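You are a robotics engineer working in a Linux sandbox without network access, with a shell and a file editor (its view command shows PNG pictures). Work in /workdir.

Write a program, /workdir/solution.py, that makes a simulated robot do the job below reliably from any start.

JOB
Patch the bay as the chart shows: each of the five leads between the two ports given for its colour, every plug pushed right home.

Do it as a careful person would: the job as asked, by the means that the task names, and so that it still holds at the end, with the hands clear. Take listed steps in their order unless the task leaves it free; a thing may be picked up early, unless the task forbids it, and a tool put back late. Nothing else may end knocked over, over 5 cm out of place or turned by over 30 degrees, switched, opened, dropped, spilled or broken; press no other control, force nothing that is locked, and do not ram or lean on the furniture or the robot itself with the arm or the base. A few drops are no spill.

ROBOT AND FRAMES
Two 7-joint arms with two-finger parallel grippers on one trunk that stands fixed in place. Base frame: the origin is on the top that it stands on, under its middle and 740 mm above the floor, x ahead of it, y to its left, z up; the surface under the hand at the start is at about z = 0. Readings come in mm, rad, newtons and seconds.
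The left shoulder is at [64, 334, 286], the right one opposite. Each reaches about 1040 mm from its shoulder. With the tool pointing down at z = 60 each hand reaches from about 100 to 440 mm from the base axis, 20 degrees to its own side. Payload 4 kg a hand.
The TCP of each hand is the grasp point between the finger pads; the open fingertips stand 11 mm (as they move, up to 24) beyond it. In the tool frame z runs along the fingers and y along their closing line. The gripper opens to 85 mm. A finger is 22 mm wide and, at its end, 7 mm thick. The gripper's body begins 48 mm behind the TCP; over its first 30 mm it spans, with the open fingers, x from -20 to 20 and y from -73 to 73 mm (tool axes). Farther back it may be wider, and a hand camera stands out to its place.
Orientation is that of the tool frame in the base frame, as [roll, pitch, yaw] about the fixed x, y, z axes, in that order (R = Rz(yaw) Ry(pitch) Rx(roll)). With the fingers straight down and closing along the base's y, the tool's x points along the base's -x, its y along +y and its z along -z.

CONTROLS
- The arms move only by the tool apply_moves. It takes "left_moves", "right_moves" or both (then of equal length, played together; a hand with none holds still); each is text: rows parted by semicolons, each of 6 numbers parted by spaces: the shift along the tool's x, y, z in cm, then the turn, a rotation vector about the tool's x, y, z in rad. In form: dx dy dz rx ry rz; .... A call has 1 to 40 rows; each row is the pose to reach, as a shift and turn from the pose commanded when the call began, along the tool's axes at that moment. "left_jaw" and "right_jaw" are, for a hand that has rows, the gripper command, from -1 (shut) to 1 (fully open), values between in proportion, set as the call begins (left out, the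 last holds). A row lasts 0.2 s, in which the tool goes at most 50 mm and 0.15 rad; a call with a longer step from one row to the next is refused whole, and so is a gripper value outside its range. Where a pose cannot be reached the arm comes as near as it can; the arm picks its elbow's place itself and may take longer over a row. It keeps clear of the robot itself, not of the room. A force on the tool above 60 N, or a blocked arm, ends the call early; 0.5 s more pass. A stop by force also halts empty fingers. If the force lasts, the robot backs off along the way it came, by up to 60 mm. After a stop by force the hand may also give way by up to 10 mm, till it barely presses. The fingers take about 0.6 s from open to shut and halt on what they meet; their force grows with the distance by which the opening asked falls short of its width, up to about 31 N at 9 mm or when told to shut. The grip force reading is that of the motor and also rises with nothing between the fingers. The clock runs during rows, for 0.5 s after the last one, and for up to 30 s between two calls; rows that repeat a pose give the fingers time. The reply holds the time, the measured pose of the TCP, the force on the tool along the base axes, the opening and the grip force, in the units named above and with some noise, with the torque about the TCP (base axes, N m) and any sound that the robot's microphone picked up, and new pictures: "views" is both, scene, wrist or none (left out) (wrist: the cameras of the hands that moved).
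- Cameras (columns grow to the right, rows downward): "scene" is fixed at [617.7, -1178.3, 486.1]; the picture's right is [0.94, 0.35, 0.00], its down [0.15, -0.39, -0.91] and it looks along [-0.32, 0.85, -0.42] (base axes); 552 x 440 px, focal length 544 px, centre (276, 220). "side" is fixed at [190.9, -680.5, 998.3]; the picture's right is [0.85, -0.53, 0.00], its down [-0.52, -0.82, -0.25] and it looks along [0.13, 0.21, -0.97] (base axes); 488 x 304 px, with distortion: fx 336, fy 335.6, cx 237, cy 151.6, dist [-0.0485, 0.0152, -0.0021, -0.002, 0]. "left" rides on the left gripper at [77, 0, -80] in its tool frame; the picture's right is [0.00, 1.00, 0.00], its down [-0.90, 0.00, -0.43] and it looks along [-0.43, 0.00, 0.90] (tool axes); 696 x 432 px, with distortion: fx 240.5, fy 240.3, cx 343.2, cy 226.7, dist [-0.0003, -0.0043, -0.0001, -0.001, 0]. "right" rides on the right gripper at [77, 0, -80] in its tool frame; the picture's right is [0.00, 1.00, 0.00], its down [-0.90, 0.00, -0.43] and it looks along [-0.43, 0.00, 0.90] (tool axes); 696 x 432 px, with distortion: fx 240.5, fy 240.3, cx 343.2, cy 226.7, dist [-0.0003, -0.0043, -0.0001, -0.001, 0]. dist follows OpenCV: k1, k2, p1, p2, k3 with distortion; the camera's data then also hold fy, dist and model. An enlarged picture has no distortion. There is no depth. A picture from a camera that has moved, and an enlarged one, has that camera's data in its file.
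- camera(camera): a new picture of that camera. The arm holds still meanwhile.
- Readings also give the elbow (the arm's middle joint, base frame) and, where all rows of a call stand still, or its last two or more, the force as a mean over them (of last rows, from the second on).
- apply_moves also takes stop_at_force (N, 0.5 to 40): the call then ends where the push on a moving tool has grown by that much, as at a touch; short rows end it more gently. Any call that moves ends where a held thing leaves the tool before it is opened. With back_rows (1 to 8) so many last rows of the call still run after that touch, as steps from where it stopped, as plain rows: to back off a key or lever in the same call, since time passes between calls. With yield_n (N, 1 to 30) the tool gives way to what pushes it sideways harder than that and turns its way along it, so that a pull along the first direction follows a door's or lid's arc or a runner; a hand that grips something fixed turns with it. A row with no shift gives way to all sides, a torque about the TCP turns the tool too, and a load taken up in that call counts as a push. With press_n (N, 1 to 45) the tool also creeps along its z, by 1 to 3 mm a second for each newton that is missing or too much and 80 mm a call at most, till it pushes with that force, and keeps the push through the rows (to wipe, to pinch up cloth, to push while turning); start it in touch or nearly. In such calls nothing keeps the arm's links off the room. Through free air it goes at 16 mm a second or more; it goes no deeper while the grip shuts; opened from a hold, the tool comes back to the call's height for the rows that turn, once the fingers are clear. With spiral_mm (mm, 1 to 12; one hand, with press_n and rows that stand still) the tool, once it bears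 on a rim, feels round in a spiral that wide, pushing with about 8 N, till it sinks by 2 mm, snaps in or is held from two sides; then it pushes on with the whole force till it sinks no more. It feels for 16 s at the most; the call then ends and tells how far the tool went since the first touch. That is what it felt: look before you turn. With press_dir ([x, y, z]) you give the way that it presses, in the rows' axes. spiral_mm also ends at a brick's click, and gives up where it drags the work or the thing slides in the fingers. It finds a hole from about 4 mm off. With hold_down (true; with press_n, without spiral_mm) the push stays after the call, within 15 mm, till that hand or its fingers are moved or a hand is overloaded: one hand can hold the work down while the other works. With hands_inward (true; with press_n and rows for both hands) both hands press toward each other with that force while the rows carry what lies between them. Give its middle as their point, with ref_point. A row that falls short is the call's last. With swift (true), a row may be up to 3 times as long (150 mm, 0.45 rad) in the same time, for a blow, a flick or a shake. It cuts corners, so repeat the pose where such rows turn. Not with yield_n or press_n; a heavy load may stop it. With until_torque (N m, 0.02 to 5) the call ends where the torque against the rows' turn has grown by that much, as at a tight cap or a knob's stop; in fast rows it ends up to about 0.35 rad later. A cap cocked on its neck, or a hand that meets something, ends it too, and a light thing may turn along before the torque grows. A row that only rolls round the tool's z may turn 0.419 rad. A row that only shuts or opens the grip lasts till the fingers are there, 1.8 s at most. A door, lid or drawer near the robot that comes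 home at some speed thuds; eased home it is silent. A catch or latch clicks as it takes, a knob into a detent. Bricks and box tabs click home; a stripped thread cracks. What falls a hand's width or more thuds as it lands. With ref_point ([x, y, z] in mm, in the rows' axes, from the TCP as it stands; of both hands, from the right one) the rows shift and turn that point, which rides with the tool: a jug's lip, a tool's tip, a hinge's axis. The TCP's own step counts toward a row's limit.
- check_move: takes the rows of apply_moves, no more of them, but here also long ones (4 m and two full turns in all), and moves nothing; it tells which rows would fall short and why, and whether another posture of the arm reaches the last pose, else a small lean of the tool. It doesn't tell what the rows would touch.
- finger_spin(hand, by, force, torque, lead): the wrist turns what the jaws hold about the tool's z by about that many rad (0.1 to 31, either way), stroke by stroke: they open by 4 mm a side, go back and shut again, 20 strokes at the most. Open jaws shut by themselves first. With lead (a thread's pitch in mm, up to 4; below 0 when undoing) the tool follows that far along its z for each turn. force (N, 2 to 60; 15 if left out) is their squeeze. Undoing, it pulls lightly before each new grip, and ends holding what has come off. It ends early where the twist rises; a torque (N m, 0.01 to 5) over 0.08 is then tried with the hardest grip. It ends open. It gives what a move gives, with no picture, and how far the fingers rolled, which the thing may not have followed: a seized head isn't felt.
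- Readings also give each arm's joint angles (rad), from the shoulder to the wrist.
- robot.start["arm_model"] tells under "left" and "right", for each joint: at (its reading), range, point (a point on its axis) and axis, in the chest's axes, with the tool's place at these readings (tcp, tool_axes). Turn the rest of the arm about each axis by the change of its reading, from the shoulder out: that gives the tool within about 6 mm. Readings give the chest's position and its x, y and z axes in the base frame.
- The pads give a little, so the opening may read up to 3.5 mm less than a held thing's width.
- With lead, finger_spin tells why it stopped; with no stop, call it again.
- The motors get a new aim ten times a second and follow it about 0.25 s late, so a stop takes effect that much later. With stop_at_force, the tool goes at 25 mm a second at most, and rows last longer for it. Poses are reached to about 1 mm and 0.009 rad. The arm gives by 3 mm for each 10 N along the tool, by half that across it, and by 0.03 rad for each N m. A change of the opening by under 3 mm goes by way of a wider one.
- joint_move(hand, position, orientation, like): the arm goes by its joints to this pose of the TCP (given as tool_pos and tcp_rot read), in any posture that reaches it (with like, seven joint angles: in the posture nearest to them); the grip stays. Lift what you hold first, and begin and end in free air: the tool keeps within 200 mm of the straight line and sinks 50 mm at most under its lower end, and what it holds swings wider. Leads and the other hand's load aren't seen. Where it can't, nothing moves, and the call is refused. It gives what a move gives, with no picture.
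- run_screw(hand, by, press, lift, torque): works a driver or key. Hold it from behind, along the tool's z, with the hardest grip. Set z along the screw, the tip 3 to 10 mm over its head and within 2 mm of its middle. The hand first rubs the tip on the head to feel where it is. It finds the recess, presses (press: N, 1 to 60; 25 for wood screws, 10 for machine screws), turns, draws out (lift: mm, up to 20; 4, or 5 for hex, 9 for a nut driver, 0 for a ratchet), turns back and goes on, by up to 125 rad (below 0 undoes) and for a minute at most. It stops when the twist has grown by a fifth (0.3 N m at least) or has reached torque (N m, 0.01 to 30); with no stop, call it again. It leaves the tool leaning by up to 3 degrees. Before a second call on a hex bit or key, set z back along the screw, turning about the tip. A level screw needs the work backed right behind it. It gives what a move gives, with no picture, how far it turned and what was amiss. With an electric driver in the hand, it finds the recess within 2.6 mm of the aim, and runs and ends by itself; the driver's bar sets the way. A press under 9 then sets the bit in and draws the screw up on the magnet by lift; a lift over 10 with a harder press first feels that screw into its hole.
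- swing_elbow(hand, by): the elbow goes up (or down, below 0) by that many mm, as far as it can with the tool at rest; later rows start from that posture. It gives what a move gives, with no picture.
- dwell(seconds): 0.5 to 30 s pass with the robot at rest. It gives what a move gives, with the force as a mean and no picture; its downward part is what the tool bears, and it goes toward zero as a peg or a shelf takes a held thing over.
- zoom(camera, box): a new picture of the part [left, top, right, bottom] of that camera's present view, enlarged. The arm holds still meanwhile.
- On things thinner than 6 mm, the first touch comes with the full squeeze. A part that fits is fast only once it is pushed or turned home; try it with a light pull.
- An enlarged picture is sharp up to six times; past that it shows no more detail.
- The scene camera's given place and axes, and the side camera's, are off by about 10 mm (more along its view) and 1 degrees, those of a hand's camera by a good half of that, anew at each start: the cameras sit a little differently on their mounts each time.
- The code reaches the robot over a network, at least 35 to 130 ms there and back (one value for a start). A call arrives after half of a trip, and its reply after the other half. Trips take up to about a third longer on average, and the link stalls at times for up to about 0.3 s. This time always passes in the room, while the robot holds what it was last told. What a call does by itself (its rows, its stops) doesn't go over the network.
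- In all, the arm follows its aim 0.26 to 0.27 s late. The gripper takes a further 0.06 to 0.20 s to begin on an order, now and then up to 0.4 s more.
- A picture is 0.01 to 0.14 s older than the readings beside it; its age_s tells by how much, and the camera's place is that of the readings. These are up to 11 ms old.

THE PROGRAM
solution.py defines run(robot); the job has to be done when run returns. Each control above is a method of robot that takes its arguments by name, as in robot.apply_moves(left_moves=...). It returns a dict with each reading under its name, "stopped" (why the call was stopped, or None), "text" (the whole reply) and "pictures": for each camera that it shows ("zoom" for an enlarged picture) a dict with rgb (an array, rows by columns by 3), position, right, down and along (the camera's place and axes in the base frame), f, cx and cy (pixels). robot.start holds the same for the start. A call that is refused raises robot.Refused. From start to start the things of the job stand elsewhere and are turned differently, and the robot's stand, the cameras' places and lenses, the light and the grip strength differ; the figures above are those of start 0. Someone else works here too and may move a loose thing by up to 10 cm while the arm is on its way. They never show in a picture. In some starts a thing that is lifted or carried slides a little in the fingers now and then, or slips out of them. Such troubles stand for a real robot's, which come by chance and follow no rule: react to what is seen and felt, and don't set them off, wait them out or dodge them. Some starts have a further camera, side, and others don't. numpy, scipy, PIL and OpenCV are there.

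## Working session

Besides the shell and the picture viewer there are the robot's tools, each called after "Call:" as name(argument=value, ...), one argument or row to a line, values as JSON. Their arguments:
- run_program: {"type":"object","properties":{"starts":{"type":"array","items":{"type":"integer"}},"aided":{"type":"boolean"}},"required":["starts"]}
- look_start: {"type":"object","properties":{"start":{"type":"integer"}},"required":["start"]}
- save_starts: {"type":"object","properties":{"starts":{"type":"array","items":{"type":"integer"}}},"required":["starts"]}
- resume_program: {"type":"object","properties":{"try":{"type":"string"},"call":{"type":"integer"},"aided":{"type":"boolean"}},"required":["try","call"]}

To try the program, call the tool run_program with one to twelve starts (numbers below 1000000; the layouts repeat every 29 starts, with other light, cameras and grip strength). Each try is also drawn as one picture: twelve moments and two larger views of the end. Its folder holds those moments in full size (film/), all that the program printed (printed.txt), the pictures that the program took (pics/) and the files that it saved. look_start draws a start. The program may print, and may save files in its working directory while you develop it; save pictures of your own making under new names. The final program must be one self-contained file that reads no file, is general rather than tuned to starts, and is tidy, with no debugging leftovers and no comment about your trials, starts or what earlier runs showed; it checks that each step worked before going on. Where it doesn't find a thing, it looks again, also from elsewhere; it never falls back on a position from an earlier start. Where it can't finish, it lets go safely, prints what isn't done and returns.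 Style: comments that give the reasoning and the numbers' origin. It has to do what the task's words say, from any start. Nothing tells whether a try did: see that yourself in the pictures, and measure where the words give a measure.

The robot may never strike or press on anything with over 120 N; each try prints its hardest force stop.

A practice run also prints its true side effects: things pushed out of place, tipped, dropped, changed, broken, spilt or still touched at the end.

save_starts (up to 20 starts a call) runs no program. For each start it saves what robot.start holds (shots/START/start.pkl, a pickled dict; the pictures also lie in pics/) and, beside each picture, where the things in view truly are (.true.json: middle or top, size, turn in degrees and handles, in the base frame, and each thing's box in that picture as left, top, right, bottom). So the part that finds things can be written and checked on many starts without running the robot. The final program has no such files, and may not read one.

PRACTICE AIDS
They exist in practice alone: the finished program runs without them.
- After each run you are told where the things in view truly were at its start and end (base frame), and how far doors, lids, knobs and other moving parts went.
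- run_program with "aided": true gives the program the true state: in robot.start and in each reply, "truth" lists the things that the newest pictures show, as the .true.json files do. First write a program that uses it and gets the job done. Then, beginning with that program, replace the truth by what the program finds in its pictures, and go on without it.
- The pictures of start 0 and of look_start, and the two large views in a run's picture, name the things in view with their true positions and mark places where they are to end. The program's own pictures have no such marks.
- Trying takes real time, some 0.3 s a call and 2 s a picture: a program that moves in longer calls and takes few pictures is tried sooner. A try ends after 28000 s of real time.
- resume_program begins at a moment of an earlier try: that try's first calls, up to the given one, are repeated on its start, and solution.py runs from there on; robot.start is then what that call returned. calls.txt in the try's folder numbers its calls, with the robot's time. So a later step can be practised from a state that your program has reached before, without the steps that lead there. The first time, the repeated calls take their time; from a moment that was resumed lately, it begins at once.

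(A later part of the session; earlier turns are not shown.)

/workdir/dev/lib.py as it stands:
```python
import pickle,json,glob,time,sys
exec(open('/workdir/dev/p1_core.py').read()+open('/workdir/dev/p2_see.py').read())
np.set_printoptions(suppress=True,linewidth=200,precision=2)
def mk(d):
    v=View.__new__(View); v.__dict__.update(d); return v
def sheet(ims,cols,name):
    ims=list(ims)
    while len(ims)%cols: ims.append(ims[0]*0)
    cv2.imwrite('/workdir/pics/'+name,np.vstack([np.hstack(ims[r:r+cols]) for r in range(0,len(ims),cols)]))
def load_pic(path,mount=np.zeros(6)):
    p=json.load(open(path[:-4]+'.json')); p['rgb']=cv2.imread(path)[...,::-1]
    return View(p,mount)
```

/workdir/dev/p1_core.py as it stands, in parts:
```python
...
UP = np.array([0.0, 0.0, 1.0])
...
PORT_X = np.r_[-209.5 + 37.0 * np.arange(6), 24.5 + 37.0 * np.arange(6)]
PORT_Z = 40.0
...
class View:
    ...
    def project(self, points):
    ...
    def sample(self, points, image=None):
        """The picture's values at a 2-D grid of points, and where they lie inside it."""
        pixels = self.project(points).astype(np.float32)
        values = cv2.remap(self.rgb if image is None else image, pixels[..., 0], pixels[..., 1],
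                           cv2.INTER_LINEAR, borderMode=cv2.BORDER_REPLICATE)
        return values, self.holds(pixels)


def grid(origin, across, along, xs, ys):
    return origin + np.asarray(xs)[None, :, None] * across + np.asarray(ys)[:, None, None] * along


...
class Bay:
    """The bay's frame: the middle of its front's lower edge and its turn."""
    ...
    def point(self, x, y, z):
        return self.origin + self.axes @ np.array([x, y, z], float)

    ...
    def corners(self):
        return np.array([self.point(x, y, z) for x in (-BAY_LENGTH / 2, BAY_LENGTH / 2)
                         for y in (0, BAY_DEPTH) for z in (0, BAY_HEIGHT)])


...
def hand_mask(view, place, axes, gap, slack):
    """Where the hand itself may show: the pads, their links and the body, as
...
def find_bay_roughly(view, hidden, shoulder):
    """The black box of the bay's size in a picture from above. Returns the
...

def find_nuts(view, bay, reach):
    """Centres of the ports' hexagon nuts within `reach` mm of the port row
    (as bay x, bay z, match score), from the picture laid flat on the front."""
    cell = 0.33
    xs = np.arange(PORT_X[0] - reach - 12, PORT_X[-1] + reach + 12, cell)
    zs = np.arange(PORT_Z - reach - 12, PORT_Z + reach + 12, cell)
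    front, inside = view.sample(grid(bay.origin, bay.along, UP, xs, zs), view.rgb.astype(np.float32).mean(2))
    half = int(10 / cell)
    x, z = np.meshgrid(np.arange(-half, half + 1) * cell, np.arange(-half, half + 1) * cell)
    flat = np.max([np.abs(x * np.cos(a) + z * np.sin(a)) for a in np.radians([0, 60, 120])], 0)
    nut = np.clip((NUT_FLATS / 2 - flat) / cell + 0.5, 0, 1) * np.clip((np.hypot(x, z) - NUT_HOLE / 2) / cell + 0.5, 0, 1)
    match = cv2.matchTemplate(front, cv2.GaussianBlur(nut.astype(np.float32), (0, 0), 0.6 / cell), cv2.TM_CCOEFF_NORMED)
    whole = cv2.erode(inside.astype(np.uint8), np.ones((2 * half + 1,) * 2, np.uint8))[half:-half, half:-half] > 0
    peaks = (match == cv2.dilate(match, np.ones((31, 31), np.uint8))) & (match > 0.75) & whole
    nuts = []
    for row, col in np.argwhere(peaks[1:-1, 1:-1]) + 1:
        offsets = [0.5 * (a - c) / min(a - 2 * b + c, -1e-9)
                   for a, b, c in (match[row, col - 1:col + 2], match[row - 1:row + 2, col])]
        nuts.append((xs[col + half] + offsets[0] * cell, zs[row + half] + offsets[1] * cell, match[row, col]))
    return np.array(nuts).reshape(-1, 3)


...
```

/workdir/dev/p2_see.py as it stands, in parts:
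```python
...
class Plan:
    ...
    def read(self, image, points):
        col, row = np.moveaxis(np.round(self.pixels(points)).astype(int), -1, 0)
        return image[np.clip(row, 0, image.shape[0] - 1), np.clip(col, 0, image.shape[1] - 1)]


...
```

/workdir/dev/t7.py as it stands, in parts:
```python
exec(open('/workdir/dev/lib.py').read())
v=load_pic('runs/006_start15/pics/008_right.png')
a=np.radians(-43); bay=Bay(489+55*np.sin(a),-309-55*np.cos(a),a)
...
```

View /workdir/pics/a.png

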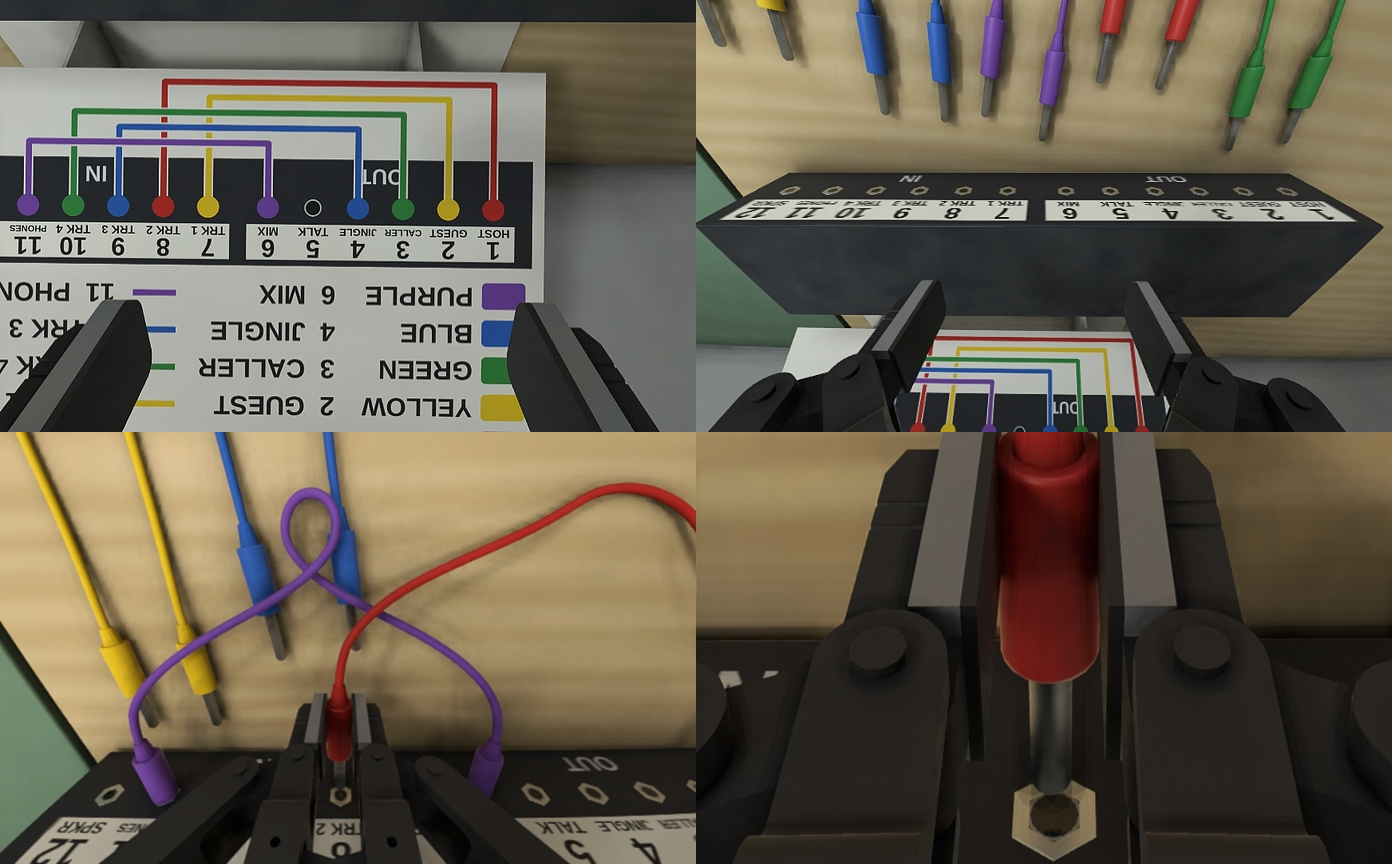

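```bash
cd /workdir; cat > dev/t8.py <<'EOF'
exec(open('/workdir/dev/lib.py').read())
SH=np.array([64,-334,286.])
v=load_pic('runs/006_start15/pics/002_right.png')
print(json.load(open('runs/006_start15/pics/002_right.json')))
from scipy.spatial.transform import Rotation as Ro
def toolpose(v):
    C=np.c_[[0,1,0],[-.903,0,-.43],[-.43,0,.903]]
    R=v.given_axes@C.T
    return v.given_place-R@[77,0,-80],R
p,R=toolpose(v)
bay=find_bay_roughly(v,hand_mask(v,p,R,85,8),SH); print(bay.numbers)
ims=[]
for v,bay in ((load_pic('runs/006_start15/pics/008_right.png'),bay),(load_pic('runs/006_start14/pics/007_right.png'),Bay(493.19,-380.19,-.84))):
  cell=.33; reach=35
  xs = np.arange(PORT_X[0] - reach - 12, PORT_X[-1] + reach + 12, cell)
  zs = np.arange(PORT_Z - reach - 12, PORT_Z + reach + 12, cell)
  front, inside = v.sample(grid(bay.origin, bay.along, UP, xs, zs))
  ims.append(front[::-1,:,::-1])
  src=open('/workdir/dev/p1_core.py').read().replace('match > 0.75','match > 0.4'); g={}; exec(src,g)
  n=g['find_nuts'](v,bay,35); print(n[np.argsort(-n[:,2])][:20])
sheet(ims,1,'a.png')
EOF
python dev/t8.py
```

```text
{'position': [341.8, -453.4, 349.9], 'right': [-0.7191, 0.6949, -0.0026], 'down': [0.6264, 0.6498, 0.4306], 'along': [0.3009, 0.3079, -0.9025], 'f': 240.5, 'cx': 343.2, 'cy': 226.7, 'fy': 240.3, 'dist': [-0.0003, -0.0043, -0.0001, -0.001, 0], 'model': 'radial', 'age_s': 0.112}
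[ 487.31 -313.74   -0.77]Traceback (most recent call last):
  File "/workdir/dev/t8.py", line 13, in <module>
    for v,bay in ((load_pic('runs/006_start15/pics/008_right.png'),bay),(load_pic('runs/006_start14/pics/007_right.png'),Bay(493.19,-380.19,-.84))):
                                                                         ~~~~~~~~^^^^^^^^^^^^^^^^^^^^^^^^^^^^^^^^^^^^^^^
  File "<string>", line 11, in load_pic
FileNotFoundError: [Errno 2] No such file or directory: 'runs/006_start14/pics/007_right.json'
```

View /workdir/pics/a.png

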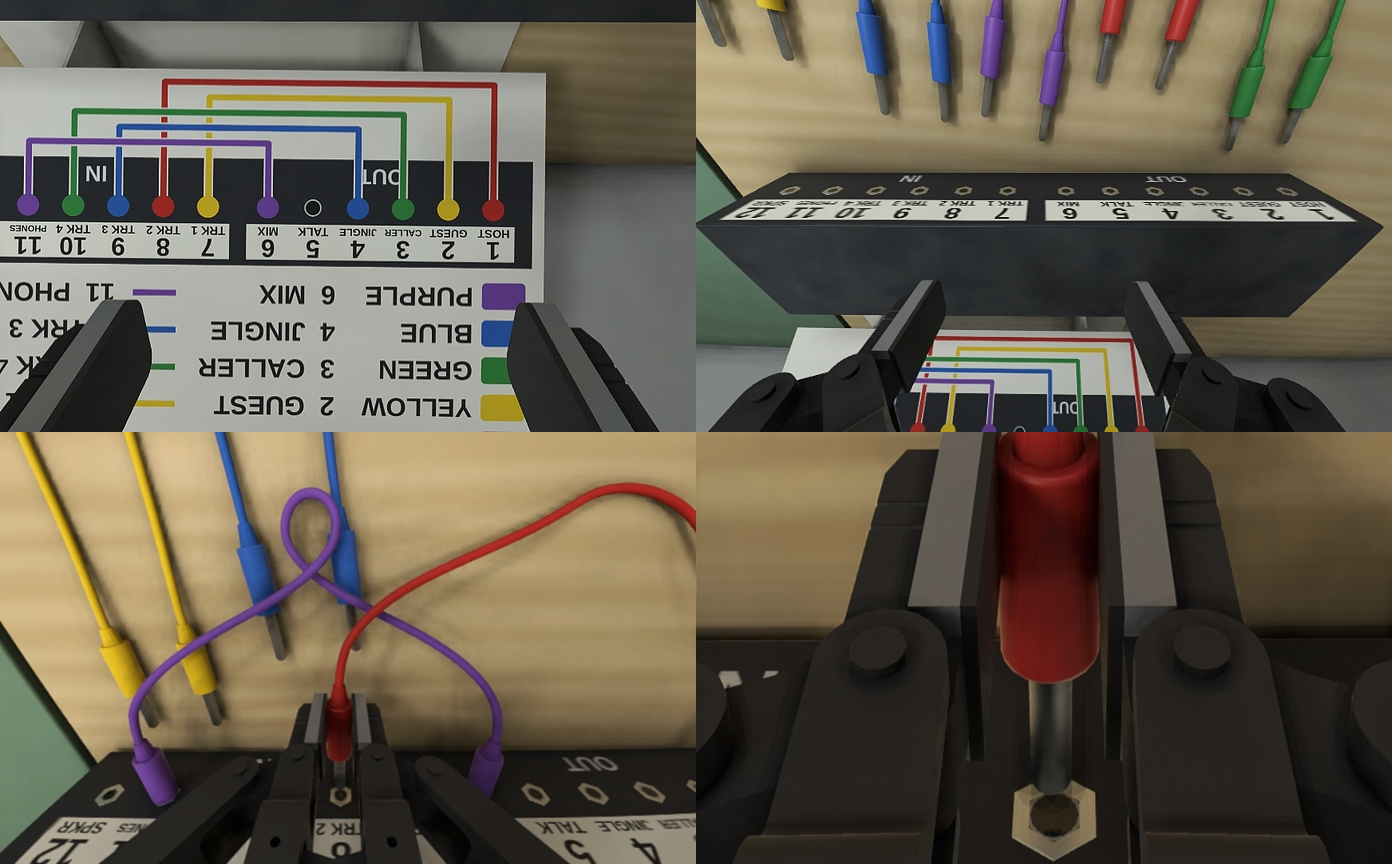

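```bash
cd /workdir; ls runs/006_start14/pics | head -20 | tr '\n' ' '; sed -i 's#006_start14/pics/007_right#006_start14/pics/008_right#' dev/t8.py; python dev/t8.py
```

```text
000_left.json 000_left.png 000_right.json 000_right.png 000_scene.json 000_scene.png 000_side.json 000_side.png 002_right.json 002_right.png 004_right.json 004_right.png 005_zoom.json 005_zoom.png 008_right.json 008_right.png 010_right.json 010_right.png 013_right.json 013_right.png {'position': [341.8, -453.4, 349.9], 'right': [-0.7191, 0.6949, -0.0026], 'down': [0.6264, 0.6498, 0.4306], 'along': [0.3009, 0.3079, -0.9025], 'f': 240.5, 'cx': 343.2, 'cy': 226.7, 'fy': 240.3, 'dist': [-0.0003, -0.0043, -0.0001, -0.001, 0], 'model': 'radial', 'age_s': 0.112}
[ 487.31 -313.74   -0.77]
[[ 100.84   75.67    0.48]
 [ -31.97   36.13    0.48]
 [ -16.75    8.29    0.43]
 [  18.49    8.63    0.43]
 [-137.57    6.78    0.42]
 [  33.97   56.8     0.42]
 [-162.11    6.86    0.41]
 [ 161.88    8.74    0.41]
 [ -50.42    8.08    0.41]
 [ -88.07   41.83    0.4 ]
 [ -80.07    7.48    0.4 ]]
[[  24.11   38.18    0.98]
 [ -24.92   38.12    0.97]
 [  61.12   38.2     0.97]
 [ -62.02   38.09    0.97]
 [  97.97   38.24    0.97]
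 [-136.35   37.94    0.97]
 [ 134.87   38.27    0.97]
 [-173.59   37.94    0.96]
 [ -99.07   38.18    0.96]
 [ 171.77   38.36    0.96]
 [-210.85   37.84    0.95]
 [ 208.41   38.38    0.94]
 [-129.63   15.46    0.73]
 [-107.54   15.71    0.63]
 [-116.17   16.08    0.56]
 [ 217.84   58.81    0.53]
 [-219.72   73.48    0.52]
 [ -13.91   74.13    0.51]
 [  13.79   73.3     0.5 ]
 [-220.14   59.28    0.48]]
```

View /workdir/pics/a.png

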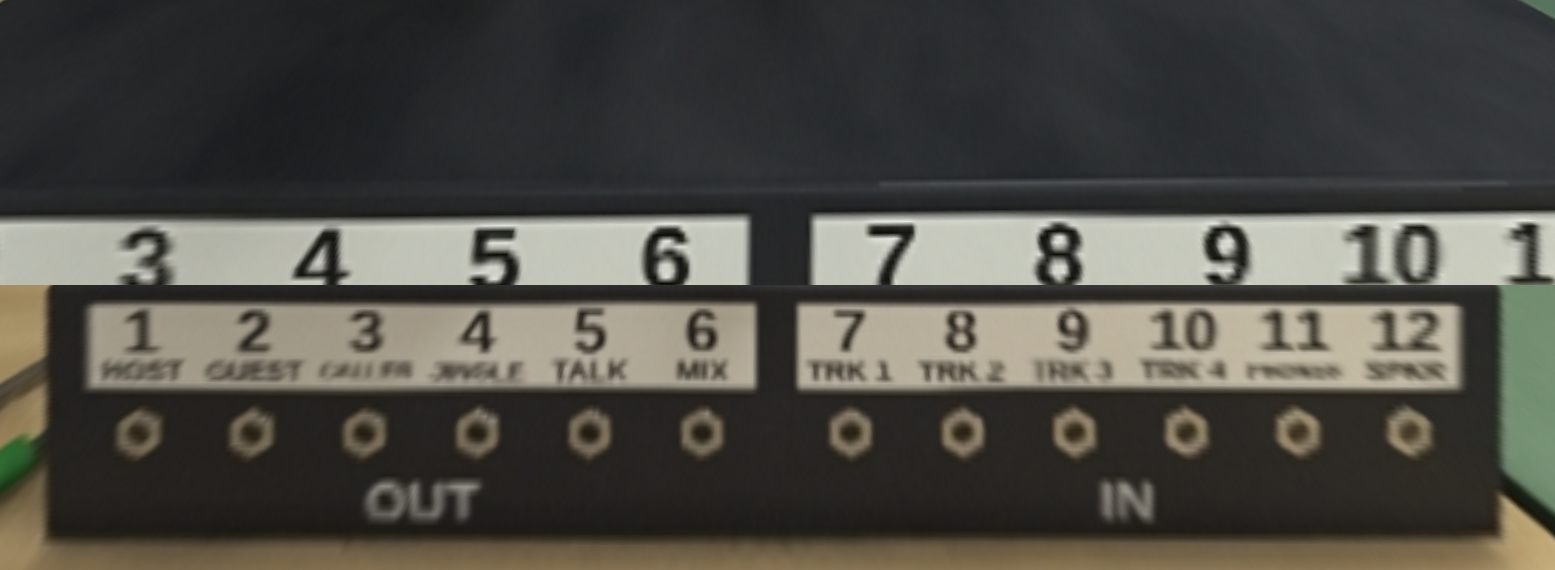

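```bash
cd /workdir; grep -ho '{"name": "patch bay"[^}]*}' shots/15/pics/*.true.json | head -1; cat > dev/t8.py <<'EOF'
exec(open('/workdir/dev/lib.py').read())
SH=np.array([64,-334,286.])
def toolpose(v):
    C=np.c_[[0,1,0],[-.903,0,-.43],[-.43,0,.903]]
    R=v.given_axes@C.T
    return v.given_place-R@[77,0,-80],R
ims=[]
for n in ('000','002','004','008'):
    v=load_pic(f'runs/006_start15/pics/{n}_right.png'); p,R=toolpose(v)
    bay=find_bay_roughly(v,hand_mask(v,p,R,85,8),SH); print(n,bay and (bay.numbers,bay.point(0,55,44)))
    im=v.rgb[...,::-1].copy()
    if bay:
        for u in v.project(bay.corners()): cv2.circle(im,tuple(int(k) for k in u),3,(0,0,255),-1)
    ims.append(im)
sheet(ims,2,'a.png')
EOF
python dev/t8.py; cat runs/006_start15/printed.txt | head -20 | cut -c1-200; ls runs/006_start15
```

```text
{"name": "patch bay", "centre": [489.0, -309.0, 44.0], "size": [483.0, 110.0, 88.0], "yaw": -43.0, "tilt": 0, "foot_top_z": [0.0, 88.0], "box": [97, 91, 320, 335]}
000 (array([ 450.28, -341.4 ,   -0.77]), array([ 488.42, -301.77,   44.  ]))
002 (array([ 487.31, -313.74,   -0.77]), array([ 525.46, -274.12,   44.  ]))
004 (array([ 467.25, -331.21,   -0.73]), array([ 504.06, -290.34,   44.  ]))
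008 (array([ 491.02, -300.41,   -0.76]), array([ 528.83, -260.47,   44.  ]))
0 0
Traceback (most recent call last):
  File "solution.py", line 543, in run
    bay=calibrate(robot,arm)
  File "solution.py", line 523, in calibrate
    bay,arm.mount,off=fit_bay(S,bay,arm.mount); print(bay.numbers,arm.mount,off.max())
                      ~~~~~~~^^^^^^^^^^^^^^^^^
  File "solution.py", line 292, in fit_bay
    fit = least_squares(misses, np.r_[bay.numbers, mount], loss="soft_l1", f_scale=0.3,
calls.txt
film
film.png
pics
printed.txt
solution.py
```

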